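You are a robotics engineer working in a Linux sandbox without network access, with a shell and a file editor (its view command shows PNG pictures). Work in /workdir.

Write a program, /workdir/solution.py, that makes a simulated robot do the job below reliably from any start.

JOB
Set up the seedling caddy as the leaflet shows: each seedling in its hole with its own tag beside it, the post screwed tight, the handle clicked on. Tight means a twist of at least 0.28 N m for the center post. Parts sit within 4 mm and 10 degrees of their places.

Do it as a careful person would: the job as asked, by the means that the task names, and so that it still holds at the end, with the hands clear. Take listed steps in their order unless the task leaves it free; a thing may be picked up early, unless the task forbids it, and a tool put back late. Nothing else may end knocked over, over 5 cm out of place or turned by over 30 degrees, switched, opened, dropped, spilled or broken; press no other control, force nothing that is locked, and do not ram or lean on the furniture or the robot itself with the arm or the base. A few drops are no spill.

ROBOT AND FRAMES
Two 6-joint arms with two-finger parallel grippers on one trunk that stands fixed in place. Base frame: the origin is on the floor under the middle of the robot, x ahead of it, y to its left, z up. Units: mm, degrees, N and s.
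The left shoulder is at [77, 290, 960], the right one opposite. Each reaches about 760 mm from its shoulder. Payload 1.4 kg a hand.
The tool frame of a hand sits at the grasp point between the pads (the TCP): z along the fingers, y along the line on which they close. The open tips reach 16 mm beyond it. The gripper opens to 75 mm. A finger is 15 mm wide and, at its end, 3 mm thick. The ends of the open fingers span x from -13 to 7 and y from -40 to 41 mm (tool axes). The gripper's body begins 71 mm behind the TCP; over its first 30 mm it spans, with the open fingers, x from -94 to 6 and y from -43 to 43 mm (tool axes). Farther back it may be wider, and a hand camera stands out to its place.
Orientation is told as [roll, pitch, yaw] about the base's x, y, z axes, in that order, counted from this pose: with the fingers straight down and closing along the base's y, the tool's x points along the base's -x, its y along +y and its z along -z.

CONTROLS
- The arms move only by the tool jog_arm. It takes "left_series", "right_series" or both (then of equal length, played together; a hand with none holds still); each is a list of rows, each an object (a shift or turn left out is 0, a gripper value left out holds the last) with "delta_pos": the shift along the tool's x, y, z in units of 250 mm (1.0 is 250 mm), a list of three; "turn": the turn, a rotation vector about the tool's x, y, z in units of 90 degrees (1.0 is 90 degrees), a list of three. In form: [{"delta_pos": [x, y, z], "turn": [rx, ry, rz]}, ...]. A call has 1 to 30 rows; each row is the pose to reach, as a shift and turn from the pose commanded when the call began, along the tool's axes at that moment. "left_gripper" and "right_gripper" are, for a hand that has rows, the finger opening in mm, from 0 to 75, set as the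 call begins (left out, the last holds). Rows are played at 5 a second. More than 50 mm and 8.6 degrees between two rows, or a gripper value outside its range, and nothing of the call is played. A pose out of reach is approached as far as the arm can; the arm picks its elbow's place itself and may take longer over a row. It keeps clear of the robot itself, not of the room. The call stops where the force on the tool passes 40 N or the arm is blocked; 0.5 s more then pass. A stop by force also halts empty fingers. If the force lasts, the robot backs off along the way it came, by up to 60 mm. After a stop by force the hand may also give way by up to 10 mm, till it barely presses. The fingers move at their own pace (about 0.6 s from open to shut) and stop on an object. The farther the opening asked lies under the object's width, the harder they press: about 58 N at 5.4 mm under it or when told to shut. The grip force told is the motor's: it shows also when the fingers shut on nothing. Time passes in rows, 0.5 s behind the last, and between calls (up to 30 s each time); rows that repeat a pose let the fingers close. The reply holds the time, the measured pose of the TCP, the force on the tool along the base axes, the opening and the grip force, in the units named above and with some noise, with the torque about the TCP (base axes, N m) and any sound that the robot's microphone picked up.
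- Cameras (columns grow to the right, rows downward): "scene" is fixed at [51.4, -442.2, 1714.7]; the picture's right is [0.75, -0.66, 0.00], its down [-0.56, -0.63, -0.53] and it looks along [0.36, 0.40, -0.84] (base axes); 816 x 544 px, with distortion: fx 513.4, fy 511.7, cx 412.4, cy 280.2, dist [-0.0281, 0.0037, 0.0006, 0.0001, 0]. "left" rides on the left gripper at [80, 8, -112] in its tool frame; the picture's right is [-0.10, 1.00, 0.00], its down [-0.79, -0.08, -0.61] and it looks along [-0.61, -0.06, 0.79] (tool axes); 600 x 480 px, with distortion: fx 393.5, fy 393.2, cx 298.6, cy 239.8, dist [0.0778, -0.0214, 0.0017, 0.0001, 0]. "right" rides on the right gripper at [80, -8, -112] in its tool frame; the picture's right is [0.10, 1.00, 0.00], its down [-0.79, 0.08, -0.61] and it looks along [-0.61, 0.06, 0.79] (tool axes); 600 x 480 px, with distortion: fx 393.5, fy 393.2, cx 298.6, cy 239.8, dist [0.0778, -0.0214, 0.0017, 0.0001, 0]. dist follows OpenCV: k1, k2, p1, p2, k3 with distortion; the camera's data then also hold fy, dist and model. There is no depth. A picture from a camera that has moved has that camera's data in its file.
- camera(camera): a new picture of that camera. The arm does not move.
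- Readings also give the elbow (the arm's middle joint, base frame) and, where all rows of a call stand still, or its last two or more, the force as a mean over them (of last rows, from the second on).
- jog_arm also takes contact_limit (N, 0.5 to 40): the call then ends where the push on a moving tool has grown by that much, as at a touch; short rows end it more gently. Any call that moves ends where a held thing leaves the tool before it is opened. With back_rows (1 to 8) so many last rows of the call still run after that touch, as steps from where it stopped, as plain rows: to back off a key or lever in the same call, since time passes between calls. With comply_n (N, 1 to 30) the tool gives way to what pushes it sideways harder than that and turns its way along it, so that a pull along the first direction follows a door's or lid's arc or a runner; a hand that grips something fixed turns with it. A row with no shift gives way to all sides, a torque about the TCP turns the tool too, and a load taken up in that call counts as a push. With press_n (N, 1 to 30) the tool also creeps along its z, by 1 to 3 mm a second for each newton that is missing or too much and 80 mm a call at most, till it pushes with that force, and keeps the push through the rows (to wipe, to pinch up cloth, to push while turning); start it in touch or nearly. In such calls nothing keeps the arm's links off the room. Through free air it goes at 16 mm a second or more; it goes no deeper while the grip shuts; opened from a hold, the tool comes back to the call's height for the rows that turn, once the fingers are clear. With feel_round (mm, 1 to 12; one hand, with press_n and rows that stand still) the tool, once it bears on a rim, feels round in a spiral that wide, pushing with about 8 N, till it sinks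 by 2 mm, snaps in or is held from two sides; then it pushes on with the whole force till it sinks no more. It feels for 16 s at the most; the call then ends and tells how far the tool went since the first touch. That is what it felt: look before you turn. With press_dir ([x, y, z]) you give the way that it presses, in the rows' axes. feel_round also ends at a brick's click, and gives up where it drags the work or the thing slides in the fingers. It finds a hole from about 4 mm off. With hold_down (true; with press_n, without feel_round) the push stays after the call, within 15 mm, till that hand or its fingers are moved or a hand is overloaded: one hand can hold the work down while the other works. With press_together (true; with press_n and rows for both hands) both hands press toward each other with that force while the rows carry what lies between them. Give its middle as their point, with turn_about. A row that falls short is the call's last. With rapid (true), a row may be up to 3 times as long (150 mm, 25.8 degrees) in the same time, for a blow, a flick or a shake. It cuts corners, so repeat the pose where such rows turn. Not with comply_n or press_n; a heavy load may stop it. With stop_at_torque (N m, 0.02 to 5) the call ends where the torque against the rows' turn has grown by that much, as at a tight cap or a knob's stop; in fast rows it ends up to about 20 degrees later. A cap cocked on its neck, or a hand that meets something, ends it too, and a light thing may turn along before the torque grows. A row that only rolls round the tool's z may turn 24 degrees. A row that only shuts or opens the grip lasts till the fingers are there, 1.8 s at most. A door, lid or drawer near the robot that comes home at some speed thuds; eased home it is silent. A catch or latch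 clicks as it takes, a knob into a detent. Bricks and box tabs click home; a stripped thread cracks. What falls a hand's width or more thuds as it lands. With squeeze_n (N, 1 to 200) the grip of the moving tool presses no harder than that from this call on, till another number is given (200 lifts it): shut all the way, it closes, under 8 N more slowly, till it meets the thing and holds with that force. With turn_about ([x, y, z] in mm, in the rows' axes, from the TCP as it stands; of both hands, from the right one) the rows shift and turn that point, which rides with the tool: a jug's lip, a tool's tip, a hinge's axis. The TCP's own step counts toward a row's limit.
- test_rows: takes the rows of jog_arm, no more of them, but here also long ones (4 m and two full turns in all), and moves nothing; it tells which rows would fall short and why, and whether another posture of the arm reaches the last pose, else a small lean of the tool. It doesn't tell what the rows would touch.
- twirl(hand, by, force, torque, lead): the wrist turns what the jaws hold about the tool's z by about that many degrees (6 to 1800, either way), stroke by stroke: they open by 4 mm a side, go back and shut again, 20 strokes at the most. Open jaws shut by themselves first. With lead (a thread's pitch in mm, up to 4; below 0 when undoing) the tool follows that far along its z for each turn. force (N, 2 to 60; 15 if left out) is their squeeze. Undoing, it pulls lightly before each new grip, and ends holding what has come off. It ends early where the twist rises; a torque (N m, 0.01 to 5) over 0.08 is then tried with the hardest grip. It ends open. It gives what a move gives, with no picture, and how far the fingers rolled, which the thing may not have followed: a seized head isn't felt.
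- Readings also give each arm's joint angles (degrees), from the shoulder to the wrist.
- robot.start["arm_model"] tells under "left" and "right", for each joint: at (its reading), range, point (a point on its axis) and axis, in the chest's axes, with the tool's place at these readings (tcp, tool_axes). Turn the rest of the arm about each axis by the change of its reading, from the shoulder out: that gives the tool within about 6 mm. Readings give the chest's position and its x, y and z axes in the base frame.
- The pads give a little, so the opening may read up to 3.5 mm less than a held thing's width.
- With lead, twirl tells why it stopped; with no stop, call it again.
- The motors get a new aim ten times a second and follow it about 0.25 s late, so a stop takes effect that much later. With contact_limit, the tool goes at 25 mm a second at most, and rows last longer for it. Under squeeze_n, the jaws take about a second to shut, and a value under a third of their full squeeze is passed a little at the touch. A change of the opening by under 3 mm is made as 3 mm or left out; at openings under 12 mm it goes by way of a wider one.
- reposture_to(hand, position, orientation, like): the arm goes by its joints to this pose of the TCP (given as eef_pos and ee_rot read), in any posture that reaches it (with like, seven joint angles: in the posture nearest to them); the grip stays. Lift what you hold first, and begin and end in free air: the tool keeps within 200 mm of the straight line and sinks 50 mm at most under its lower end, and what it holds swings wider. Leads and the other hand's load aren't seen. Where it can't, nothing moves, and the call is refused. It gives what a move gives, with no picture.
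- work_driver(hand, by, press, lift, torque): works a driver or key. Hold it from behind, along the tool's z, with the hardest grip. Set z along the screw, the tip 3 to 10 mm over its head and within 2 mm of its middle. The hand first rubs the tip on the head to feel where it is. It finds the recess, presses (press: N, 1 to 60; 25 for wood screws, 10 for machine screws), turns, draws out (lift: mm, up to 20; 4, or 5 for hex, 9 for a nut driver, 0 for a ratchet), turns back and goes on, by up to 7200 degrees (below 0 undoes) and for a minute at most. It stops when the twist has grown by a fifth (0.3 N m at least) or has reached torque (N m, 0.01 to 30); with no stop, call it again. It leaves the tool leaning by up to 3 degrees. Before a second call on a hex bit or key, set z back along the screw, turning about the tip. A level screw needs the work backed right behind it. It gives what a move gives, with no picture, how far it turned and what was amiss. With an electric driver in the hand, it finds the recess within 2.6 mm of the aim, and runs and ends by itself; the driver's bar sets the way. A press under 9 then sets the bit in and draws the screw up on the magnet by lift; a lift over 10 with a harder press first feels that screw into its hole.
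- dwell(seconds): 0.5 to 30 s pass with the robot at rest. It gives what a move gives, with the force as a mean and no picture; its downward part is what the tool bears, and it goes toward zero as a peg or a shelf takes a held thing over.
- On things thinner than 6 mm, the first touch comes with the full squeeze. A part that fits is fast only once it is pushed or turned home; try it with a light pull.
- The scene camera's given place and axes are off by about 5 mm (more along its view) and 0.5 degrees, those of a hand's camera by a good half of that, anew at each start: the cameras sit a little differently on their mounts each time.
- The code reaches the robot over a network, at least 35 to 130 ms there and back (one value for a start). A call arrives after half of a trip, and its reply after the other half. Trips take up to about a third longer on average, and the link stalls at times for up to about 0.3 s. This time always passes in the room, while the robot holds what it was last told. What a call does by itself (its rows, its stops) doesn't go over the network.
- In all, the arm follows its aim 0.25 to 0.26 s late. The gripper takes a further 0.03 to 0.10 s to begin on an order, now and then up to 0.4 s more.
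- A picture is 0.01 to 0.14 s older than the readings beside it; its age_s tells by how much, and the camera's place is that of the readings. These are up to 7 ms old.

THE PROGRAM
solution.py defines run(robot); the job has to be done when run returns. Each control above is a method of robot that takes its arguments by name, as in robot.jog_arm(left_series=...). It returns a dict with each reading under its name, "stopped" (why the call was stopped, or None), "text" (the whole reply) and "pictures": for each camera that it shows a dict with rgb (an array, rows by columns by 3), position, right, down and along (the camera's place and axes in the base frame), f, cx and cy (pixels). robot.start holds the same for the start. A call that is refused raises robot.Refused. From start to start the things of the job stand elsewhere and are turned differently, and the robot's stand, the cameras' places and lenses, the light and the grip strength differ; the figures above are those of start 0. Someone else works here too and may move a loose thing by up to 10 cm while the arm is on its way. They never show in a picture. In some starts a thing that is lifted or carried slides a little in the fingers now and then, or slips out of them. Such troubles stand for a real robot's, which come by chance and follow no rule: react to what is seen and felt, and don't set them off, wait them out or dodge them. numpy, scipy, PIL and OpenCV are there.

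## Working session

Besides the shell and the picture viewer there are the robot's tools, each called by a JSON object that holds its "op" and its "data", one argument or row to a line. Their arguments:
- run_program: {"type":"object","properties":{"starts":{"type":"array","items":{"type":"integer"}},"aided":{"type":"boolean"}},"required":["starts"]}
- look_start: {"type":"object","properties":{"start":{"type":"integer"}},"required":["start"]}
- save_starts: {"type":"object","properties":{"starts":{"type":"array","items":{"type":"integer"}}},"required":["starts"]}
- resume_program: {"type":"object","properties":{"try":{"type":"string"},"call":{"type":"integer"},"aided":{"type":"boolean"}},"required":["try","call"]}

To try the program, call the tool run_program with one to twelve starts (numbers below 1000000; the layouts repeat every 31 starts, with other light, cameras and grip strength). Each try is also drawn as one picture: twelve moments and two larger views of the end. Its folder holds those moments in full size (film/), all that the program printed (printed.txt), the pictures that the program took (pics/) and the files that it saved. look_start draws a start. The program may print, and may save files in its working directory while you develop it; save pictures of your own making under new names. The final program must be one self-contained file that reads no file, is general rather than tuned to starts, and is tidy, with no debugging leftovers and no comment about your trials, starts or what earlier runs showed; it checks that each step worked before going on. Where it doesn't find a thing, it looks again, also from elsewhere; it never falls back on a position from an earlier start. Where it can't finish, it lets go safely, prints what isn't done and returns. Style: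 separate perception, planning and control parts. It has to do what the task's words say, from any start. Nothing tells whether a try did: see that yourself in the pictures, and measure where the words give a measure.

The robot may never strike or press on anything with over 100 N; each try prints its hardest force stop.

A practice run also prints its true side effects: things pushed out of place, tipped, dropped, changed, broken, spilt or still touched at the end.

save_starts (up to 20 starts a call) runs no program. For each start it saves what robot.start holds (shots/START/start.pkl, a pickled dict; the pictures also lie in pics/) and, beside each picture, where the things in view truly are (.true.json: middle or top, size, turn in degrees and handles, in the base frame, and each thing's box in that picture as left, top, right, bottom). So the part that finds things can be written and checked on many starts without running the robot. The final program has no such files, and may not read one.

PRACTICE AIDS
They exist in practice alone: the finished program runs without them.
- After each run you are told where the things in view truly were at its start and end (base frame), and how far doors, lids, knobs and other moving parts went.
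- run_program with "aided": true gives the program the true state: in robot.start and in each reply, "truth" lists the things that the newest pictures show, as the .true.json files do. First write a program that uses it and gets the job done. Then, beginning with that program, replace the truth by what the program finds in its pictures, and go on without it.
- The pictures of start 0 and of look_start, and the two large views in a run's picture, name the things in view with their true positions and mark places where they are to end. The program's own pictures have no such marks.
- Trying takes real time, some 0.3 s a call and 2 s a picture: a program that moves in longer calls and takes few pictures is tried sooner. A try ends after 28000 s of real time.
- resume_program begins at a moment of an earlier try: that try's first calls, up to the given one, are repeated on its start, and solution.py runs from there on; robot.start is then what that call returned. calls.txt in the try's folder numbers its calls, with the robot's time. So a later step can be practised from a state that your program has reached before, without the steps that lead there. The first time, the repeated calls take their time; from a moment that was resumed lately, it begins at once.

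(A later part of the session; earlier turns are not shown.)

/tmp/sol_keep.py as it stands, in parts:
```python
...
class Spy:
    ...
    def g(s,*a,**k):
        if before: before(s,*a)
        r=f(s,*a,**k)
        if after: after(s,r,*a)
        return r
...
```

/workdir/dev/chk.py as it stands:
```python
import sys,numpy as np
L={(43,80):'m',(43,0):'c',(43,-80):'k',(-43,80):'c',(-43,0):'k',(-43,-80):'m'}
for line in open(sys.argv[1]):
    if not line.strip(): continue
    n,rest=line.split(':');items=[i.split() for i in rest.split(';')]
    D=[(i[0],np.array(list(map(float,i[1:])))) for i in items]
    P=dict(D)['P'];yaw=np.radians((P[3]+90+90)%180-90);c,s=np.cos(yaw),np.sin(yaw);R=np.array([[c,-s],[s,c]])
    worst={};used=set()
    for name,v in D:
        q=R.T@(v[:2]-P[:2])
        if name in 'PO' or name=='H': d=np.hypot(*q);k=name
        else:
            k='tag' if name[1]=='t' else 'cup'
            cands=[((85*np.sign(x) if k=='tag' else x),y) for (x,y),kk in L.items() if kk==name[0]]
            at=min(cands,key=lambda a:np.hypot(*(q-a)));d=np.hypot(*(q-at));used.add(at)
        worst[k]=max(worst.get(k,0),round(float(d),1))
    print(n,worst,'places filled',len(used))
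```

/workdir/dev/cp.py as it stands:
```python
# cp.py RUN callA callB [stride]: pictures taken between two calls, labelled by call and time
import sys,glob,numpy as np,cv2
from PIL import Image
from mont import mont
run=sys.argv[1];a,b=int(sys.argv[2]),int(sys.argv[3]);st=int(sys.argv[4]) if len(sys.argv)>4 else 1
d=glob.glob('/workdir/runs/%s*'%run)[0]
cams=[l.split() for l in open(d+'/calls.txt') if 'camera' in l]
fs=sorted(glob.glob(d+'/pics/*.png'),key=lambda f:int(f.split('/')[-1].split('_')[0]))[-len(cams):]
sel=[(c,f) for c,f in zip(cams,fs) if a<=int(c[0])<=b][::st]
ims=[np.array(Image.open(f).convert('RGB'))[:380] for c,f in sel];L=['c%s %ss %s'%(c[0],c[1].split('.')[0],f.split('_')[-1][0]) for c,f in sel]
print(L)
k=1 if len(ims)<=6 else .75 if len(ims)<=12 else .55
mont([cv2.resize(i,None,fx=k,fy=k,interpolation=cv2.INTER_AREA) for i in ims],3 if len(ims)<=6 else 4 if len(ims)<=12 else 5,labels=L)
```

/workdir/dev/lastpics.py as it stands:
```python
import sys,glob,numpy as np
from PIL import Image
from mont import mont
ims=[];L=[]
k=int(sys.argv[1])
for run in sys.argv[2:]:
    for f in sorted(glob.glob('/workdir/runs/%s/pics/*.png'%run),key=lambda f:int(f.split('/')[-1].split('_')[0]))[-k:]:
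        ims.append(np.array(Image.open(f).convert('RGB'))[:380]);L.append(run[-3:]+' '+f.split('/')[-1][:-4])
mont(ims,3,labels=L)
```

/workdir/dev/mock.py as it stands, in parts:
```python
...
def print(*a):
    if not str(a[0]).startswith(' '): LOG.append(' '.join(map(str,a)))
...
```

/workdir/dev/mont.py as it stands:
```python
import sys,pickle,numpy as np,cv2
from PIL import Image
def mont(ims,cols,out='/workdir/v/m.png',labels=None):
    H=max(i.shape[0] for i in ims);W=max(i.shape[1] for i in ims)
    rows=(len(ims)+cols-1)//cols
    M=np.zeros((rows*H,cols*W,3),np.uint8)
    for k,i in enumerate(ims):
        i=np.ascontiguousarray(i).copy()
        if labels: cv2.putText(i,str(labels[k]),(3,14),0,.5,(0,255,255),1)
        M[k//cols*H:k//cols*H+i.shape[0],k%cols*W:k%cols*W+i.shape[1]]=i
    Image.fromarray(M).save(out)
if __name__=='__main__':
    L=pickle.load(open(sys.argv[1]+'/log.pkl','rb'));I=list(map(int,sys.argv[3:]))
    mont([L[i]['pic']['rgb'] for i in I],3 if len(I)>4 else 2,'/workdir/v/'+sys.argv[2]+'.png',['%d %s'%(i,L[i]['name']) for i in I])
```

{"op": "run_program", "data": {
  "starts": [281,283,286,289,291,294,297,299,301,303,305,308],
  "aided": false
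}}

```text
start 281: the program ran to its end; ended at 1524 s after 725 calls; force stops 0; side effects: none; picture: runs/058_start281/film.png
truly, at the start (base frame, mm): cup plate middle [564.0, 384.0, 764.0], turned -90.0 degrees; collard seedling middle [649.0, -111.0, 794.0], turned -100.0 degrees; collard tag middle [459.0, -280.0, 778.0], turned -90.0 degrees; kohlrabi seedling middle [569.0, -93.0, 794.0], turned 113.0 degrees; kohlrabi tag middle [409.0, -280.0, 778.0], turned -90.0 degrees; mustard seedling middle [673.0, -206.0, 795.0], turned -93.0 degrees; mustard tag middle [409.0, -110.0, 778.0], turned -90.0 degrees; mustard seedling middle [568.0, -295.0, 795.0], turned -122.0 degrees; mustard tag middle [459.0, -195.0, 778.0], turned -90.0 degrees; collard seedling middle [510.0, -188.0, 794.0], turned 27.0 degrees; collard tag middle [459.0, -110.0, 778.0], turned -90.0 degrees; kohlrabi seedling middle [672.0, -314.0, 794.0], turned -126.0 degrees; kohlrabi tag middle [409.0, -195.0, 778.0], turned -90.0 degrees; center post middle [430.0, 304.0, 762.0], turned -77.0 degrees; carry handle middle [349.0, 442.0, 751.0], turned 91.0 degrees; caddy board middle [544.0, 80.0, 754.0], turned -90.0 degrees
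truly, at the end (base frame, mm): cup plate middle [544.0, 79.0, 783.0], turned -92.0 degrees; collard seedling middle [503.0, 159.0, 798.0], turned -56.0 degrees; collard tag middle [626.0, 76.0, 808.0], turned -92.0 degrees; kohlrabi seedling middle [499.0, 80.0, 798.0], turned 153.0 degrees; kohlrabi tag middle [623.0, -4.0, 808.0], turned -92.0 degrees; mustard seedling middle [589.0, 156.0, 799.0], turned -60.0 degrees; mustard tag middle [629.0, 156.0, 808.0], turned -92.0 degrees; mustard seedling middle [497.0, 1.0, 799.0], turned -105.0 degrees; mustard tag middle [453.0, 2.0, 808.0], turned -92.0 degrees; collard seedling middle [586.0, 77.0, 798.0], turned 72.0 degrees; collard tag middle [460.0, 162.0, 808.0], turned -92.0 degrees; kohlrabi seedling middle [583.0, -4.0, 798.0], turned -84.0 degrees; kohlrabi tag middle [457.0, 82.0, 808.0], turned -92.0 degrees; center post middle [543.0, 78.0, 851.0], turned -159.0 degrees; carry handle middle [543.0, 78.0, 911.0], turned 87.0 degrees
The caddy is set up.

start 283: the program ran to its end; ended at 1406 s after 668 calls; force stops 0; side effects: none; picture: runs/058_start283/film.png
truly, at the start (base frame, mm): cup plate middle [488.0, 419.0, 764.0], turned 6.0 degrees; collard seedling middle [499.0, -110.0, 794.0], turned -100.0 degrees; collard tag middle [309.0, -280.0, 778.0], turned -90.0 degrees; kohlrabi seedling middle [382.0, -105.0, 794.0], turned -21.0 degrees; kohlrabi tag middle [259.0, -280.0, 778.0], turned -90.0 degrees; mustard seedling middle [499.0, -195.0, 795.0], turned -88.0 degrees; mustard tag middle [259.0, -110.0, 778.0], turned -90.0 degrees; mustard seedling middle [419.0, -290.0, 795.0], turned 4.0 degrees; mustard tag middle [309.0, -195.0, 778.0], turned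 -90.0 degrees; collard seedling middle [368.0, -199.0, 794.0], turned 48.0 degrees; collard tag middle [309.0, -110.0, 778.0], turned -90.0 degrees; kohlrabi seedling middle [532.0, -335.0, 794.0], turned -149.0 degrees; kohlrabi tag middle [259.0, -195.0, 778.0], turned -90.0 degrees; carry handle middle [255.0, 457.0, 761.0], turned 141.0 degrees; green drip tray middle [414.0, 80.0, 780.0], turned -90.0 degrees; caddy board middle [394.0, 80.0, 754.0], turned -90.0 degrees
truly, at the end (base frame, mm): cup plate middle [415.0, 81.0, 783.0], turned -91.0 degrees; collard seedling middle [373.0, 163.0, 798.0], turned -133.0 degrees; collard tag middle [500.0, 80.0, 808.0], turned -91.0 degrees; kohlrabi seedling middle [372.0, 83.0, 798.0], turned -65.0 degrees; kohlrabi tag middle [499.0, 1.0, 808.0], turned -91.0 degrees; mustard seedling middle [460.0, 162.0, 799.0], turned -124.0 degrees; mustard tag middle [501.0, 160.0, 808.0], turned -91.0 degrees; mustard seedling middle [372.0, 3.0, 799.0], turned 0.0 degrees; mustard tag middle [329.0, 3.0, 808.0], turned -91.0 degrees; collard seedling middle [458.0, 82.0, 798.0], turned -13.0 degrees; collard tag middle [331.0, 163.0, 808.0], turned -91.0 degrees; kohlrabi seedling middle [458.0, 2.0, 798.0], turned 108.0 degrees; kohlrabi tag middle [330.0, 83.0, 808.0], turned -91.0 degrees; center post middle [416.0, 81.0, 851.0], turned 55.0 degrees; carry handle middle [416.0, 81.0, 911.0], turned 89.0 degrees; dosing cup middle [604.0, -680.0, 925.0], turned -90.0 degrees
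The caddy is set up.

start 286: the program ran to its end; ended at 1668 s after 799 calls; force stops 0; side effects: none; picture: runs/058_start286/film.png
truly, at the start (base frame, mm): cup plate middle [557.0, 289.0, 764.0], turned -83.0 degrees; collard seedling middle [660.0, -213.0, 794.0], turned 90.0 degrees; collard tag middle [459.0, -380.0, 778.0], turned -90.0 degrees; kohlrabi seedling middle [554.0, -210.0, 794.0], turned -100.0 degrees; kohlrabi tag middle [409.0, -380.0, 778.0], turned -90.0 degrees; mustard seedling middle [679.0, -339.0, 795.0], turned -70.0 degrees; mustard tag middle [409.0, -210.0, 778.0], turned -90.0 degrees; mustard seedling middle [601.0, -372.0, 795.0], turned -82.0 degrees; mustard tag middle [459.0, -295.0, 778.0], turned -90.0 degrees; collard seedling middle [554.0, -296.0, 794.0], turned -88.0 degrees; collard tag middle [459.0, -210.0, 778.0], turned -90.0 degrees; kohlrabi seedling middle [617.0, -522.0, 764.0], turned -2.0 degrees; kohlrabi tag middle [409.0, -295.0, 778.0], turned -90.0 degrees; center post middle [360.0, 196.0, 757.0], turned -104.0 degrees; carry handle middle [404.0, 364.0, 761.0], turned 94.0 degrees; caddy board middle [544.0, -20.0, 754.0], turned -90.0 degrees
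truly, at the end (base frame, mm): cup plate middle [546.0, -15.0, 783.0], turned -90.0 degrees; collard tag middle [628.0, -14.0, 808.0], turned -90.0 degrees; kohlrabi seedling middle [588.0, -94.0, 798.0], turned -151.0 degrees; kohlrabi tag middle [629.0, -94.0, 808.0], turned -90.0 degrees; mustard seedling middle [588.0, 67.0, 799.0], turned -44.0 degrees; mustard tag middle [459.0, -94.0, 808.0], turned -90.0 degrees; mustard seedling middle [503.0, -96.0, 799.0], turned -54.0 degrees; mustard tag middle [628.0, 66.0, 808.0], turned -90.0 degrees; collard seedling middle [587.0, -14.0, 798.0], turned -92.0 degrees; kohlrabi seedling middle [502.0, -14.0, 798.0], turned -132.0 degrees; center post middle [546.0, -15.0, 851.0], turned 62.0 degrees; carry handle middle [546.0, -15.0, 911.0], turned 90.0 degrees
Trouble: the collard seedling is not where it was
Trouble: the left arm stopped: stopped in row 7 (left hand): the held thing left the tool; the commanded pose is now the measured one
The caddy is set up.

start 289: the program ran to its end; ended at 1517 s after 737 calls; force stops 0; side effects: none; picture: runs/058_start289/film.png
truly, at the start (base frame, mm): cup plate middle [456.0, 464.0, 761.0], turned -180.0 degrees; collard seedling middle [499.0, -111.0, 794.0], turned -100.0 degrees; collard tag middle [309.0, -280.0, 778.0], turned -90.0 degrees; kohlrabi seedling middle [359.0, -100.0, 794.0], turned -167.0 degrees; kohlrabi tag middle [259.0, -280.0, 778.0], turned -90.0 degrees; mustard seedling middle [499.0, -195.0, 795.0], turned -88.0 degrees; mustard tag middle [259.0, -110.0, 778.0], turned -90.0 degrees; mustard seedling middle [381.0, -278.0, 795.0], turned -158.0 degrees; mustard tag middle [309.0, -195.0, 778.0],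 turned -90.0 degrees; collard seedling middle [360.0, -195.0, 794.0], turned -82.0 degrees; collard tag middle [309.0, -110.0, 778.0], turned -90.0 degrees; kohlrabi seedling middle [509.0, -299.0, 794.0], turned 32.0 degrees; kohlrabi tag middle [259.0, -195.0, 778.0], turned -90.0 degrees; center post middle [269.0, 290.0, 803.0], turned -90.0 degrees; carry handle middle [240.0, 376.0, 761.0], turned -62.0 degrees; green drip tray middle [414.0, 80.0, 780.0], turned -90.0 degrees
truly, at the end (base frame, mm): cup plate middle [414.0, 85.0, 783.0], turned 90.0 degrees; collard seedling middle [372.0, 165.0, 798.0], turned -68.0 degrees; collard tag middle [499.0, 85.0, 808.0], turned -90.0 degrees; kohlrabi seedling middle [370.0, 86.0, 798.0], turned 130.0 degrees; kohlrabi tag middle [499.0, 5.0, 808.0], turned -90.0 degrees; mustard seedling middle [459.0, 165.0, 799.0], turned 21.0 degrees; mustard tag middle [499.0, 165.0, 808.0], turned -90.0 degrees; mustard seedling middle [372.0, 6.0, 799.0], turned 120.0 degrees; mustard tag middle [330.0, 6.0, 808.0], turned -90.0 degrees; collard seedling middle [458.0, 86.0, 798.0], turned -129.0 degrees; collard tag middle [330.0, 165.0, 808.0], turned -90.0 degrees; kohlrabi seedling middle [457.0, 5.0, 798.0], turned -37.0 degrees; kohlrabi tag middle [329.0, 85.0, 808.0], turned -90.0 degrees; center post middle [414.0, 85.0, 851.0], turned 121.0 degrees; carry handle middle [414.0, 85.0, 911.0], turned 89.0 degrees; dosing cup middle [604.0, -680.0, 925.0], turned -90.0 degrees
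Trouble: the fingers missed the collard seedling
The caddy is set up.

start 291: the program ran to its end; ended at 1478 s after 698 calls; force stops 0; side effects: none; picture: runs/058_start291/film.png
truly, at the start (base frame, mm): cup plate middle [594.0, 315.0, 764.0], turned -90.0 degrees; collard seedling middle [649.0, -161.0, 794.0], turned -100.0 degrees; collard tag middle [459.0, -330.0, 778.0], turned -90.0 degrees; kohlrabi seedling middle [520.0, -171.0, 794.0], turned 87.0 degrees; kohlrabi tag middle [409.0, -330.0, 778.0], turned -90.0 degrees; mustard seedling middle [646.0, -264.0, 795.0], turned 37.0 degrees; mustard tag middle [409.0, -160.0, 778.0], turned -90.0 degrees; mustard seedling middle [560.0, -365.0, 795.0], turned 147.0 degrees; mustard tag middle [459.0, -245.0, 778.0], turned -90.0 degrees; collard seedling middle [554.0, -246.0, 794.0], turned -88.0 degrees; collard tag middle [459.0, -160.0, 778.0], turned -90.0 degrees; kohlrabi seedling middle [665.0, -364.0, 794.0], turned -97.0 degrees; kohlrabi tag middle [409.0, -245.0, 778.0], turned -90.0 degrees; center post middle [412.0, 262.0, 762.0], turned -177.0 degrees; carry handle middle [388.0, 401.0, 761.0], turned -4.0 degrees; caddy board middle [544.0, 30.0, 754.0], turned -90.0 degrees
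truly, at the end (base frame, mm): cup plate middle [548.0, 26.0, 783.0], turned -94.0 degrees; collard seedling middle [511.0, 109.0, 798.0], turned -77.0 degrees; collard tag middle [630.0, 21.0, 808.0], turned -94.0 degrees; kohlrabi seedling middle [505.0, 30.0, 798.0], turned 69.0 degrees; kohlrabi tag middle [625.0, -59.0, 808.0], turned -94.0 degrees; mustard seedling middle [597.0, 103.0, 799.0], turned 74.0 degrees; mustard tag middle [636.0, 100.0, 808.0], turned -94.0 degrees; mustard seedling middle [499.0, -51.0, 799.0], turned -104.0 degrees; mustard tag middle [455.0, -48.0, 808.0], turned -94.0 degrees; collard seedling middle [592.0, 23.0, 798.0], turned -18.0 degrees; collard tag middle [466.0, 113.0, 808.0], turned -94.0 degrees; kohlrabi seedling middle [584.0, -56.0, 798.0], turned -53.0 degrees; kohlrabi tag middle [461.0, 32.0, 808.0], turned -94.0 degrees; center post middle [548.0, 27.0, 851.0], turned 79.0 degrees; carry handle middle [548.0, 27.0, 911.0], turned 88.0 degrees
The caddy is set up.

start 294: the program ran to its end; ended at 1408 s after 686 calls; force stops 0; side effects: none; picture: runs/058_start294/film.png
truly, at the start (base frame, mm): cup plate middle [494.0, 415.0, 764.0], turned -90.0 degrees; collard seedling middle [549.0, -61.0, 794.0], turned -100.0 degrees; collard tag middle [359.0, -230.0, 778.0], turned -90.0 degrees; kohlrabi seedling middle [462.0, -37.0, 794.0], turned -5.0 degrees; kohlrabi tag middle [309.0, -230.0, 778.0], turned -90.0 degrees; mustard seedling middle [549.0, -145.0, 795.0], turned -88.0 degrees; mustard tag middle [309.0, -60.0, 778.0], turned -90.0 degrees; mustard seedling middle [454.0, -230.0, 795.0], turned -76.0 degrees; mustard tag middle [359.0, -145.0, 778.0], turned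 -90.0 degrees; collard seedling middle [408.0, -141.0, 794.0], turned -15.0 degrees; collard tag middle [359.0, -60.0, 778.0], turned -90.0 degrees; kohlrabi seedling middle [556.0, -278.0, 794.0], turned 85.0 degrees; kohlrabi tag middle [309.0, -145.0, 778.0], turned -90.0 degrees; center post middle [329.0, 303.0, 762.0], turned 16.0 degrees; carry handle middle [275.0, 470.0, 761.0], turned 51.0 degrees; caddy board middle [444.0, 130.0, 754.0], turned -90.0 degrees
truly, at the end (base frame, mm): cup plate middle [464.0, 131.0, 783.0], turned -91.0 degrees; collard seedling middle [423.0, 210.0, 798.0], turned -17.0 degrees; collard tag middle [550.0, 130.0, 808.0], turned -91.0 degrees; kohlrabi seedling middle [420.0, 131.0, 798.0], turned 115.0 degrees; kohlrabi tag middle [548.0, 49.0, 808.0], turned -91.0 degrees; mustard seedling middle [508.0, 211.0, 799.0], turned -80.0 degrees; mustard tag middle [550.0, 209.0, 808.0], turned -91.0 degrees; mustard seedling middle [419.0, 51.0, 799.0], turned 0.0 degrees; mustard tag middle [378.0, 52.0, 808.0], turned -90.0 degrees; collard seedling middle [507.0, 130.0, 798.0], turned -25.0 degrees; collard tag middle [378.0, 212.0, 808.0], turned -91.0 degrees; kohlrabi seedling middle [507.0, 50.0, 798.0], turned -157.0 degrees; kohlrabi tag middle [379.0, 132.0, 808.0], turned -91.0 degrees; center post middle [465.0, 131.0, 851.0], turned 106.0 degrees; carry handle middle [465.0, 131.0, 911.0], turned 91.0 degrees; dosing cup middle [654.0, -630.0, 925.0], turned -90.0 degrees
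The caddy is set up.

start 297: the program ran to its end; ended at 1456 s after 724 calls; force stops 0; side effects: none; picture: runs/058_start297/film.png
truly, at the start (base frame, mm): cup plate middle [544.0, 465.0, 764.0], turned -90.0 degrees; collard seedling middle [595.0, 13.0, 794.0], turned -178.0 degrees; collard tag middle [409.0, -180.0, 778.0], turned -90.0 degrees; kohlrabi seedling middle [471.0, 10.0, 794.0], turned -43.0 degrees; kohlrabi tag middle [359.0, -180.0, 778.0], turned -90.0 degrees; mustard seedling middle [603.0, -131.0, 795.0], turned 166.0 degrees; mustard tag middle [359.0, -10.0, 778.0], turned -90.0 degrees; mustard seedling middle [509.0, -200.0, 795.0], turned 150.0 degrees; mustard tag middle [409.0, -95.0, 778.0], turned -90.0 degrees; collard seedling middle [468.0, -94.0, 794.0], turned 154.0 degrees; collard tag middle [409.0, -10.0, 778.0], turned -90.0 degrees; kohlrabi seedling middle [628.0, -208.0, 794.0], turned -60.0 degrees; kohlrabi tag middle [359.0, -95.0, 778.0], turned -90.0 degrees; center post middle [369.0, 372.0, 762.0], turned -21.0 degrees; carry handle middle [351.0, 523.0, 761.0], turned 160.0 degrees; caddy board middle [494.0, 180.0, 754.0], turned -90.0 degrees
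truly, at the end (base frame, mm): cup plate middle [513.0, 184.0, 783.0], turned 90.0 degrees; collard seedling middle [470.0, 264.0, 798.0], turned -106.0 degrees; collard tag middle [596.0, 183.0, 808.0], turned -90.0 degrees; kohlrabi seedling middle [471.0, 183.0, 798.0], turned -33.0 degrees; kohlrabi tag middle [595.0, 103.0, 808.0], turned -90.0 degrees; mustard seedling middle [557.0, 263.0, 799.0], turned -169.0 degrees; mustard tag middle [599.0, 263.0, 808.0], turned -90.0 degrees; mustard seedling middle [470.0, 103.0, 799.0], turned -127.0 degrees; mustard tag middle [425.0, 104.0, 808.0], turned -90.0 degrees; collard seedling middle [556.0, 183.0, 798.0], turned -122.0 degrees; collard tag middle [429.0, 264.0, 808.0], turned -90.0 degrees; kohlrabi seedling middle [556.0, 102.0, 798.0], turned -102.0 degrees; kohlrabi tag middle [428.0, 184.0, 808.0], turned -90.0 degrees; center post middle [514.0, 184.0, 851.0], turned -153.0 degrees; carry handle middle [514.0, 184.0, 911.0], turned 90.0 degrees
Trouble: the post is not down on the plate
The caddy is set up.

start 299: the program ran to its end; ended at 1313 s after 641 calls; force stops 0; side effects: none; picture: runs/058_start299/film.png
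truly, at the start (base frame, mm): cup plate middle [544.0, 365.0, 764.0], turned -90.0 degrees; collard seedling middle [621.0, -105.0, 794.0], turned -173.0 degrees; collard tag middle [409.0, -280.0, 778.0], turned -90.0 degrees; kohlrabi seedling middle [532.0, -93.0, 794.0], turned -46.0 degrees; kohlrabi tag middle [359.0, -280.0, 778.0], turned -90.0 degrees; mustard seedling middle [599.0, -195.0, 795.0], turned -88.0 degrees; mustard tag middle [359.0, -110.0, 778.0], turned -90.0 degrees; mustard tag middle [409.0, -195.0, 778.0], turned -90.0 degrees; collard seedling middle [520.0, -196.0, 794.0], turned 10.0 degrees; collard tag middle [409.0, -110.0, 778.0], turned -90.0 degrees; kohlrabi seedling middle [614.0, -297.0, 794.0], turned 31.0 degrees; kohlrabi tag middle [359.0, -195.0, 778.0], turned -90.0 degrees; center post middle [381.0, 319.0, 762.0], turned -152.0 degrees; carry handle middle [378.0, 492.0, 761.0], turned -96.0 degrees; caddy board middle [494.0, 80.0, 754.0], turned -90.0 degrees; green drip tray middle [514.0, 80.0, 780.0], turned -90.0 degrees
truly, at the end (base frame, mm): cup plate middle [516.0, 77.0, 783.0], turned -90.0 degrees; collard seedling middle [472.0, 156.0, 798.0], turned -107.0 degrees; collard tag middle [601.0, 77.0, 808.0], turned -90.0 degrees; kohlrabi seedling middle [472.0, 77.0, 798.0], turned 24.0 degrees; kohlrabi tag middle [601.0, -2.0, 808.0], turned -91.0 degrees; mustard seedling middle [558.0, 158.0, 799.0], turned -110.0 degrees; mustard tag middle [601.0, 157.0, 808.0], turned -91.0 degrees; mustard seedling middle [472.0, -2.0, 799.0], turned 46.0 degrees; mustard tag middle [431.0, -2.0, 808.0], turned -90.0 degrees; collard seedling middle [558.0, 79.0, 798.0], turned 92.0 degrees; collard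 tag middle [432.0, 157.0, 808.0], turned -90.0 degrees; kohlrabi seedling middle [560.0, -1.0, 798.0], turned 115.0 degrees; kohlrabi tag middle [431.0, 78.0, 808.0], turned -90.0 degrees; center post middle [517.0, 78.0, 851.0], turned 61.0 degrees; carry handle middle [517.0, 78.0, 911.0], turned 91.0 degrees
The caddy is set up.

start 301: the program ran to its end; ended at 1407 s after 691 calls; force stops 0; side effects: none; picture: runs/058_start301/film.png
truly, at the start (base frame, mm): cup plate middle [540.0, 301.0, 764.0], turned 95.0 degrees; collard tag middle [409.0, -380.0, 778.0], turned -90.0 degrees; kohlrabi seedling middle [471.0, -196.0, 794.0], turned -103.0 degrees; kohlrabi tag middle [359.0, -380.0, 778.0], turned -90.0 degrees; mustard seedling middle [624.0, -327.0, 795.0], turned 101.0 degrees; mustard tag middle [359.0, -210.0, 778.0], turned -90.0 degrees; mustard seedling middle [521.0, -415.0, 795.0], turned -77.0 degrees; mustard tag middle [409.0, -295.0, 778.0], turned -90.0 degrees; collard seedling middle [540.0, -296.0, 794.0], turned -132.0 degrees; collard tag middle [409.0, -210.0, 778.0], turned -90.0 degrees; kohlrabi seedling middle [619.0, -421.0, 794.0], turned -66.0 degrees; kohlrabi tag middle [359.0, -295.0, 778.0], turned -90.0 degrees; center post middle [379.0, 160.0, 762.0], turned 138.0 degrees; carry handle middle [390.0, 302.0, 761.0], turned 109.0 degrees; caddy board middle [494.0, -20.0, 754.0], turned -90.0 degrees; green drip tray middle [514.0, -20.0, 780.0], turned -90.0 degrees
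truly, at the end (base frame, mm): cup plate middle [510.0, -20.0, 783.0], turned 90.0 degrees; collard seedling middle [469.0, 59.0, 798.0], turned -72.0 degrees; collard tag middle [595.0, -20.0, 808.0], turned -90.0 degrees; kohlrabi seedling middle [467.0, -18.0, 798.0], turned -140.0 degrees; kohlrabi tag middle [595.0, -100.0, 808.0], turned -90.0 degrees; mustard seedling middle [554.0, 60.0, 799.0], turned -169.0 degrees; mustard tag middle [424.0, -99.0, 808.0], turned -90.0 degrees; mustard seedling middle [465.0, -100.0, 799.0], turned -145.0 degrees; mustard tag middle [593.0, 60.0, 808.0], turned -90.0 degrees; collard seedling middle [554.0, -21.0, 798.0], turned -2.0 degrees; collard tag middle [425.0, 61.0, 808.0], turned -90.0 degrees; kohlrabi seedling middle [552.0, -101.0, 798.0], turned -27.0 degrees; kohlrabi tag middle [425.0, -18.0, 808.0], turned -90.0 degrees; center post middle [511.0, -20.0, 851.0], turned -168.0 degrees; carry handle middle [511.0, -20.0, 911.0], turned 89.0 degrees
The caddy is set up.

start 303: the program ran to its end; ended at 1581 s after 777 calls; force stops 0; side effects: none; picture: runs/058_start303/film.png
truly, at the start (base frame, mm): cup plate middle [594.0, 365.0, 764.0], turned -90.0 degrees; collard seedling middle [649.0, -111.0, 794.0], turned -100.0 degrees; collard tag middle [459.0, -280.0, 778.0], turned -90.0 degrees; kohlrabi seedling middle [504.0, -92.0, 794.0], turned 77.0 degrees; kohlrabi tag middle [409.0, -280.0, 778.0], turned -90.0 degrees; mustard seedling middle [667.0, -222.0, 795.0], turned -101.0 degrees; mustard tag middle [409.0, -110.0, 778.0], turned -90.0 degrees; mustard seedling middle [522.0, -318.0, 795.0], turned 36.0 degrees; mustard tag middle [459.0, -195.0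, 778.0], turned -90.0 degrees; collard seedling middle [531.0, -205.0, 794.0], turned 145.0 degrees; collard tag middle [459.0, -110.0, 778.0], turned -90.0 degrees; kohlrabi seedling middle [662.0, -419.0, 764.0], turned 179.0 degrees; kohlrabi tag middle [409.0, -195.0, 778.0], turned -90.0 degrees; center post middle [398.0, 301.0, 762.0], turned -128.0 degrees; carry handle middle [367.0, 446.0, 760.0], turned 52.0 degrees; caddy board middle [544.0, 80.0, 754.0], turned -90.0 degrees
truly, at the end (base frame, mm): cup plate middle [542.0, 76.0, 783.0], turned -88.0 degrees; collard seedling middle [496.0, 153.0, 798.0], turned -70.0 degrees; collard tag middle [625.0, 80.0, 808.0], turned -88.0 degrees; kohlrabi seedling middle [498.0, 74.0, 798.0], turned 127.0 degrees; kohlrabi tag middle [628.0, 0.0, 808.0], turned -88.0 degrees; mustard seedling middle [581.0, 158.0, 799.0], turned -91.0 degrees; mustard tag middle [621.0, 159.0, 808.0], turned -88.0 degrees; mustard seedling middle [502.0, -6.0, 799.0], turned 136.0 degrees; collard seedling middle [583.0, 78.0, 798.0], turned -157.0 degrees; collard tag middle [452.0, 152.0, 808.0], turned -88.0 degrees; kohlrabi seedling middle [587.0, -3.0, 798.0], turned -74.0 degrees; kohlrabi tag middle [455.0, 72.0, 808.0], turned -88.0 degrees; center post middle [542.0, 77.0, 851.0], turned 78.0 degrees; carry handle middle [542.0, 77.0, 911.0], turned 94.0 degrees
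The caddy is set up.

start 305: the program ran to its end; ended at 1287 s after 618 calls; force stops 0; side effects: none; picture: runs/058_start305/film.png
truly, at the start (base frame, mm): cup plate middle [531.0, 553.0, 762.0], turned -1.0 degrees; collard seedling middle [565.0, 5.0, 794.0], turned 6.0 degrees; collard tag middle [359.0, -180.0, 778.0], turned -90.0 degrees; kohlrabi seedling middle [439.0, 9.0, 794.0], turned 10.0 degrees; kohlrabi tag middle [309.0, -180.0, 778.0], turned -90.0 degrees; mustard seedling middle [549.0, -95.0, 795.0], turned -88.0 degrees; mustard tag middle [309.0, -10.0, 778.0], turned -90.0 degrees; mustard seedling middle [406.0, -171.0, 795.0], turned -65.0 degrees; mustard tag middle [359.0, -95.0, 778.0], turned -90.0 degrees; collard seedling middle [472.0, -90.0, 794.0], turned -88.0 degrees; collard tag middle [359.0, -10.0, 778.0], turned -90.0 degrees; kohlrabi seedling middle [555.0, -300.0, 764.0], turned 175.0 degrees; kohlrabi tag middle [309.0, -95.0, 778.0], turned -90.0 degrees; center post middle [319.0, 421.0, 762.0], turned -18.0 degrees; carry handle middle [348.0, 526.0, 761.0], turned -125.0 degrees; caddy board middle [444.0, 180.0, 754.0], turned -90.0 degrees
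truly, at the end (base frame, mm): cup plate middle [463.0, 179.0, 783.0], turned -90.0 degrees; collard seedling middle [421.0, 258.0, 798.0], turned 88.0 degrees; collard tag middle [548.0, 178.0, 808.0], turned -90.0 degrees; kohlrabi seedling middle [421.0, 178.0, 798.0], turned 125.0 degrees; kohlrabi tag middle [548.0, 98.0, 808.0], turned -90.0 degrees; mustard seedling middle [506.0, 259.0, 799.0], turned -97.0 degrees; mustard tag middle [548.0, 258.0, 808.0], turned -91.0 degrees; mustard seedling middle [421.0, 98.0, 799.0], turned -20.0 degrees; mustard tag middle [378.0, 99.0, 808.0], turned -90.0 degrees; collard seedling middle [506.0, 178.0, 798.0], turned 0.0 degrees; collard tag middle [379.0, 259.0, 808.0], turned -91.0 degrees; kohlrabi seedling middle [506.0, 99.0, 798.0], turned -102.0 degrees; kohlrabi tag middle [378.0, 179.0, 808.0], turned -91.0 degrees; center post middle [463.0, 179.0, 851.0], turned 49.0 degrees; carry handle middle [463.0, 179.0, 911.0], turned 88.0 degrees; dosing cup middle [654.0, -580.0, 925.0], turned -90.0 degrees
The caddy is set up.

start 308: the program ran to its end; ended at 1429 s after 675 calls; force stops 0; side effects: none; picture: runs/058_start308/film.png
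truly, at the start (base frame, mm): cup plate middle [543.0, 523.0, 764.0], turned -173.0 degrees; collard seedling middle [599.0, -11.0, 794.0], turned -100.0 degrees; collard tag middle [409.0, -180.0, 778.0], turned -90.0 degrees; kohlrabi seedling middle [521.0, 17.0, 794.0], turned 84.0 degrees; kohlrabi tag middle [359.0, -180.0, 778.0], turned -90.0 degrees; mustard seedling middle [599.0, -95.0, 795.0], turned -88.0 degrees; mustard tag middle [359.0, -10.0, 778.0], turned -90.0 degrees; mustard seedling middle [497.0, -213.0, 795.0], turned 12.0 degrees; mustard tag middle [409.0, -95.0, 778.0], turned -90.0 degrees; collard seedling middle [472.0, -132.0, 794.0], turned 153.0 degrees; collard tag middle [409.0, -10.0, 778.0], turned -90.0 degrees; kohlrabi seedling middle [608.0, -216.0, 794.0], turned -26.0 degrees; kohlrabi tag middle [359.0, -95.0, 778.0], turned -90.0 degrees; center post middle [309.0, 416.0, 757.0], turned 166.0 degrees; carry handle middle [347.0, 541.0, 761.0], turned -78.0 degrees; caddy board middle [494.0, 180.0, 754.0], turned -90.0 degrees
truly, at the end (base frame, mm): cup plate middle [521.0, 180.0, 783.0], turned 90.0 degrees; collard seedling middle [479.0, 259.0, 798.0], turned -29.0 degrees; collard tag middle [606.0, 179.0, 808.0], turned -90.0 degrees; kohlrabi seedling middle [478.0, 180.0, 798.0], turned 153.0 degrees; kohlrabi tag middle [606.0, 99.0, 808.0], turned -90.0 degrees; mustard seedling middle [565.0, 261.0, 799.0], turned -97.0 degrees; mustard tag middle [606.0, 259.0, 808.0], turned -90.0 degrees; mustard seedling middle [477.0, 100.0, 799.0], turned 121.0 degrees; mustard tag middle [433.0, 99.0, 808.0], turned -90.0 degrees; collard seedling middle [565.0, 179.0, 798.0], turned -127.0 degrees; collard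 tag middle [436.0, 260.0, 808.0], turned -90.0 degrees; kohlrabi seedling middle [563.0, 99.0, 798.0], turned -69.0 degrees; kohlrabi tag middle [436.0, 180.0, 808.0], turned -90.0 degrees; center post middle [521.0, 180.0, 851.0], turned -137.0 degrees; carry handle middle [521.0, 180.0, 911.0], turned 90.0 degrees
The caddy is set up.
```

```bash
cd /workdir/dev; cat > e058.txt <<'E'
281: P 544 79 783 -92; cs 503 159; ct 626 76; ks 499 80; kt 623 -4; ms 589 156; mt 629 156; ms 497 1; mt 453 2; cs 586 77; ct 460 162; ks 583 -4; kt 457 82; O 543 78; H 543 78
283: P 415 81 783 -91; cs 373 163; ct 500 80; ks 372 83; kt 499 1; ms 460 162; mt 501 160; ms 372 3; mt 329 3; cs 458 82; ct 331 163; ks 458 2; kt 330 83; O 416 81; H 416 81
286: P 546 -15 783 -90; ct 628 -14; ks 588 -94; kt 629 -94; ms 588 67; mt 459 -94; ms 503 -96; mt 628 66; cs 587 -14; ks 502 -14; O 546 -15; H 546 -15
289: P 414 85 783 90; cs 372 165; ct 499 85; ks 370 86; kt 499 5; ms 459 165; mt 499 165; ms 372 6; mt 330 6; cs 458 86; ct 330 165; ks 457 5; kt 329 85; O 414 85; H 414 85
291: P 548 26 783 -94; cs 511 109; ct 630 21; ks 505 30; kt 625 -59; ms 597 103; mt 636 100; ms 499 -51; mt 455 -48; cs 592 23; ct 466 113; ks 584 -56; kt 461 32; O 548 27; H 548 27
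294: P 464 131 783 -91; cs 423 210; ct 550 130; ks 420 131; kt 548 49; ms 508 211; mt 550 209; ms 419 51; mt 378 52; cs 507 130; ct 378 212; ks 507 50; kt 379 132; O 465 131; H 465 131
297: P 513 184 783 90; cs 470 264; ct 596 183; ks 471 183; kt 595 103; ms 557 263; mt 599 263; ms 470 103; mt 425 104; cs 556 183; ct 429 264; ks 556 102; kt 428 184; O 514 184; H 514 184
299: P 516 77 783 -90; cs 472 156; ct 601 77; ks 472 77; kt 601 -2; ms 558 158; mt 601 157; ms 472 -2; mt 431 -2; cs 558 79; ct 432 157; ks 560 -1; kt 431 78; O 517 78; H 517 78
301: P 510 -20 783 90; cs 469 59; ct 595 -20; ks 467 -18; kt 595 -100; ms 554 60; mt 424 -99; ms 465 -100; mt 593 60; cs 554 -21; ct 425 61; ks 552 -101; kt 425 -18; O 511 -20; H 511 -20
303: P 542 76 783 -88; cs 496 153; ct 625 80; ks 498 74; kt 628 0; ms 581 158; mt 621 159; ms 502 -6; cs 583 78; ct 452 152; ks 587 -3; kt 455 72; O 542 77; H 542 77
305: P 463 179 783 -90; cs 421 258; ct 548 178; ks 421 178; kt 548 98; ms 506 259; mt 548 258; ms 421 98; mt 378 99; cs 506 178; ct 379 259; ks 506 99; kt 378 179; O 463 179; H 463 179
308: P 521 180 783 90; cs 479 259; ct 606 179; ks 478 180; kt 606 99; ms 565 261; mt 606 259; ms 477 100; mt 433 99; cs 565 179; ct 436 260; ks 563 99; kt 436 180; O 521 180; H 521 180
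E
python3 chk.py e058.txt; for s in 058_start297 057_start270 058_start299; do echo $s; grep "camera" ../runs/$s/calls.txt | awk '$1>380{printf "%s%s(%d) ",$1,"",$2}'; echo; done; python3 lastpics.py 3 058_start286 058_start303
```

```text
281 {'P': 0, 'cup': 2.1, 'tag': 3.3, 'O': 1.4, 'H': 1.4} places filled 12
283 {'P': 0, 'cup': 2.2, 'tag': 1.5, 'O': 1.0, 'H': 1.0} places filled 12
286 {'P': 0, 'tag': 3.2, 'cup': 2.2, 'O': 0, 'H': 0} places filled 9
289 {'P': 0, 'cup': 2.0, 'tag': 1.4, 'O': 0, 'H': 0} places filled 12
291 {'P': 0, 'cup': 1.5, 'tag': 3.1, 'O': 1.0, 'H': 1.0} places filled 12
294 {'P': 0, 'cup': 1.8, 'tag': 2.5, 'O': 1.0, 'H': 1.0} places filled 12
297 {'P': 0, 'cup': 2.0, 'tag': 3.2, 'O': 1.0, 'H': 1.0} places filled 12
299 {'P': 0, 'cup': 2.2, 'tag': 1.0, 'O': 1.4, 'H': 1.4} places filled 12
301 {'P': 0, 'cup': 2.2, 'tag': 2.0, 'O': 1.0, 'H': 1.0} places filled 12
303 {'P': 0, 'cup': 2.0, 'tag': 3.2, 'O': 1.0, 'H': 1.0} places filled 11
305 {'P': 0, 'cup': 1.4, 'tag': 1.0, 'O': 0, 'H': 0} places filled 12
308 {'P': 0, 'cup': 1.4, 'tag': 3.2, 'O': 0, 'H': 0} places filled 12
058_start297
381(769) 387(778) 388(778) 392(791) 397(800) 399(804) 402(812) 404(814) 410(824) 411(824) 414(835) 421(849) 423(853) 426(860) 428(863) 431(867) 434(872) 436(874) 438(877) 444(887) 445(887) 449(897) 451(900) 453(905) 455(910) 458(916) 464(927) 467(935) 470(943) 475(954) 481(963) 482(964) 485(977) 488(983) 506(1020) 523(1053) 539(1084) 556(1118) 573(1151) 589(1182) 605(1213) 621(1244) 640(1283) 651(1302) 657(1312) 660(1318) 667(1330) 670(1337) 678(1354) 681(1362) 684(1370) 690(1383) 696(1393) 697(1393) 702(1408) 714(1434) 717(1438) 719(1442) 721(1446) 723(1449) 
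057_start270
383(752) 384(753) 387(761) 393(773) 395(777) 398(784) 403(795) 409(804) 410(805) 414(813) 416(820) 418(825) 420(828) 424(840) 430(851) 432(857) 438(866) 440(870) 445(878) 447(881) 450(890) 453(897) 458(908) 464(917) 465(917) 469(928) 473(940) 476(946) 491(973) 506(1001) 521(1029) 539(1063) 556(1097) 574(1132) 589(1160) 604(1188) 620(1218) 635(1246) 653(1279) 659(1288) 662(1295) 675(1317) 679(1329) 685(1340) 688(1348) 691(1355) 695(1362) 701(1371) 702(1372) 707(1392) 716(1411) 719(1415) 721(1421) 723(1427) 725(1431) 727(1433) 
058_start299
382(798) 384(801) 386(804) 388(808) 392(818) 398(829) 401(837) 404(844) 409(855) 412(860) 415(864) 421(873) 422(873) 425(884) 428(890) 443(918) 458(947) 474(978) 489(1006) 504(1034) 520(1065) 536(1097) 552(1128) 568(1159) 583(1187) 592(1202) 595(1209) 600(1217) 603(1228) 606(1235) 610(1244) 616(1254) 617(1255) 622(1270) 633(1294) 636(1298) 638(1302) 640(1307) 
```

View /workdir/v/m.png

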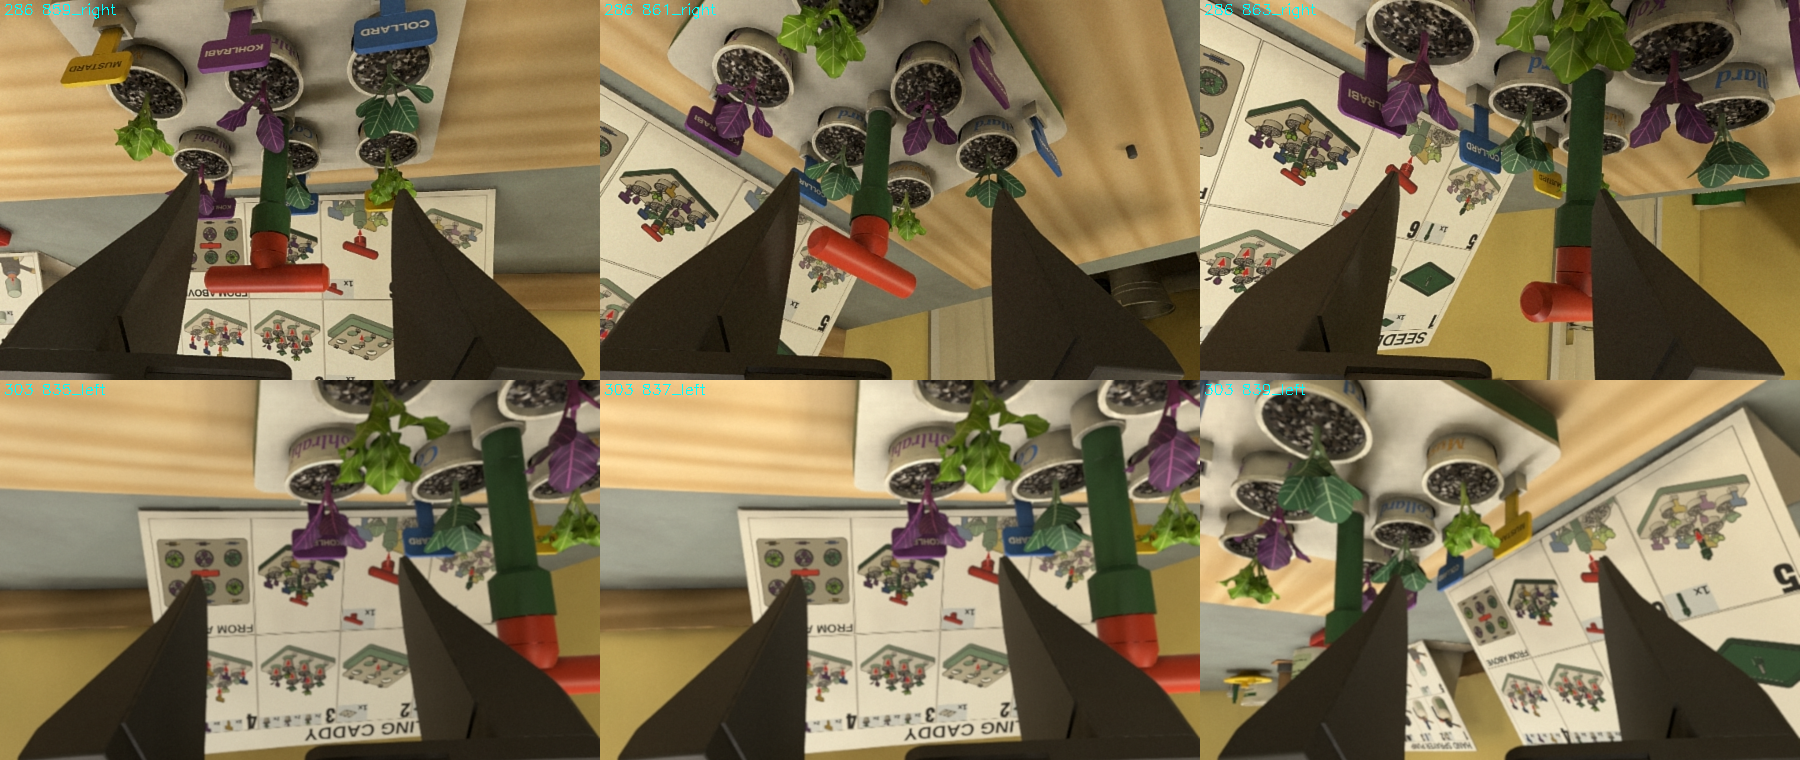

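```bash
cd /workdir/dev; python3 - <<'E'
import glob,numpy as np
for d in sorted(glob.glob('/workdir/runs/058_start*')+glob.glob('/workdir/runs/057_start*')):
    c=np.array([int(l.split()[0]) for l in open(d+'/calls.txt') if 'camera' in l]);g=np.diff(c)
    best=(0,0);n=0
    for i,x in enumerate(g):
        n=n+1 if x>=13 else 0
        best=max(best,(n,i))
    print(d[-3:],g[best[1]-best[0]+1:best[1]+2].tolist())
E
python3 lastpics.py 6 058_start303; cmp /workdir/solution.py /workdir/runs/058_start303/solution.py && echo same-as-tried; grep -n -i -E "truth|debug|open\(|pickle|start [0-9]|layout|trial" /workdir/solution.py
```

```text
268 [16, 16, 16, 16, 15, 16, 16, 18, 16, 15, 10]
269 [16, 17, 16, 16, 16, 17, 16, 16, 17, 15, 3]
270 [15, 15, 15, 18, 17, 18, 15, 15, 16, 15, 18, 6]
271 [15, 15, 15, 15, 15, 15, 16, 15, 15, 15, 9]
272 [15, 18, 16, 17, 15, 16, 16, 16, 15, 16, 11]
273 [17, 16, 16, 16, 17, 17, 16, 17, 17, 17, 3]
274 [16, 16, 16, 16, 17, 17, 17, 16, 16, 16, 3]
275 [15, 15, 15, 15, 15, 18, 15, 15, 15, 15, 18, 3]
276 [17, 18, 18, 17, 17, 16, 17, 18, 16, 17, 3]
277 [17, 17, 17, 16, 18, 18, 18, 16, 17, 12]
278 [18, 16, 19, 17, 18, 16, 17, 16, 16, 13, 3]
279 [17, 15, 17, 16, 15, 15, 16, 15, 16, 15, 16, 3]
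281 [15, 15, 15, 15, 15, 15, 15, 15, 16, 15, 14, 2]
283 [18, 16, 16, 16, 16, 16, 16, 16, 16, 17, 3]
286 [16, 15, 16, 14, 14, 15, 14, 14, 14, 15, 17, 13, 2]
289 [19, 16, 16, 16, 16, 16, 18, 16, 16, 18, 3]
291 [15, 15, 18, 15, 15, 15, 18, 18, 17, 16, 14, 2]
294 [16, 16, 16, 16, 16, 16, 16, 16, 16, 22, 3]
297 [18, 17, 16, 17, 17, 16, 16, 16, 19, 11]
299 [15, 15, 16, 15, 15, 16, 16, 16, 16, 15, 9]
301 [18, 15, 16, 16, 17, 17, 15, 15, 15, 15, 8]
303 [16, 16, 15, 18, 15, 16, 15, 17, 16, 15, 8]
305 [19, 16, 16, 16, 16, 16, 16, 16, 16, 17, 3]
308 [16, 16, 18, 17, 16, 16, 16, 19, 19, 18, 3]
same-as-tried
```

View /workdir/v/m.png

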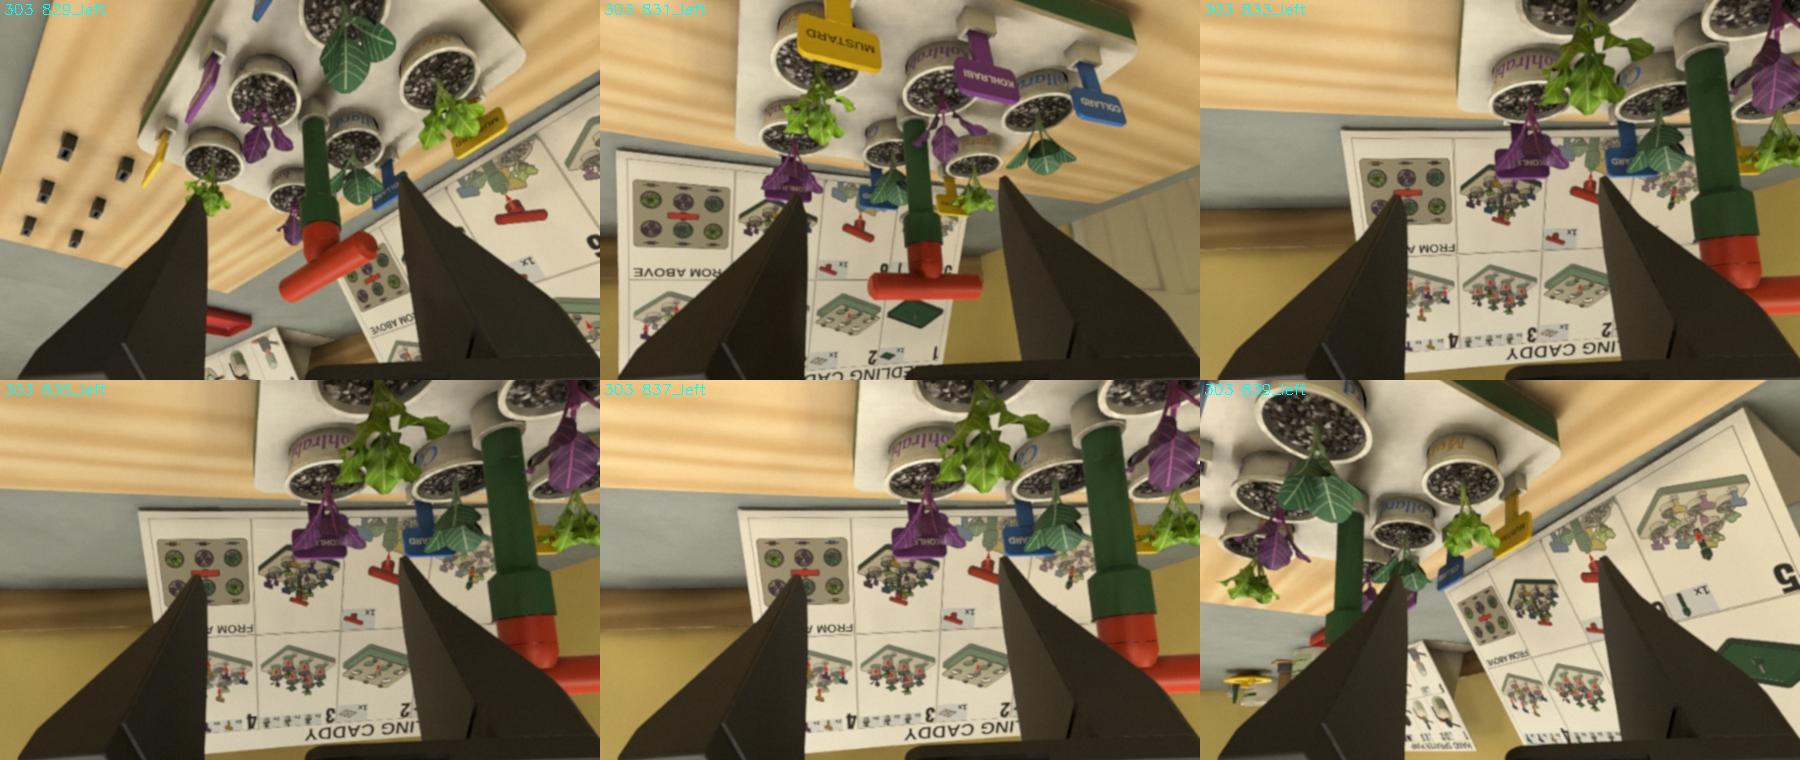

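```bash
cd /workdir/dev; grep -n "repost" ../runs/058_start286/calls.txt; n=$(grep "repost" ../runs/058_start286/calls.txt | sed -n 3p | cut -d' ' -f1); python3 cp.py 058_start286 $((n-22)) $((n+22))
```

```text
1:1 0.8 s reposture_to
3:3 6.2 s reposture_to
269:269 591.7 s reposture_to
['c249 547s l', 'c252 555s l', 'c257 564s l', 'c259 570s l', 'c267 583s l', 'c271 596s r', 'c276 605s r', 'c278 609s r', 'c286 622s r', 'c289 628s r']
```

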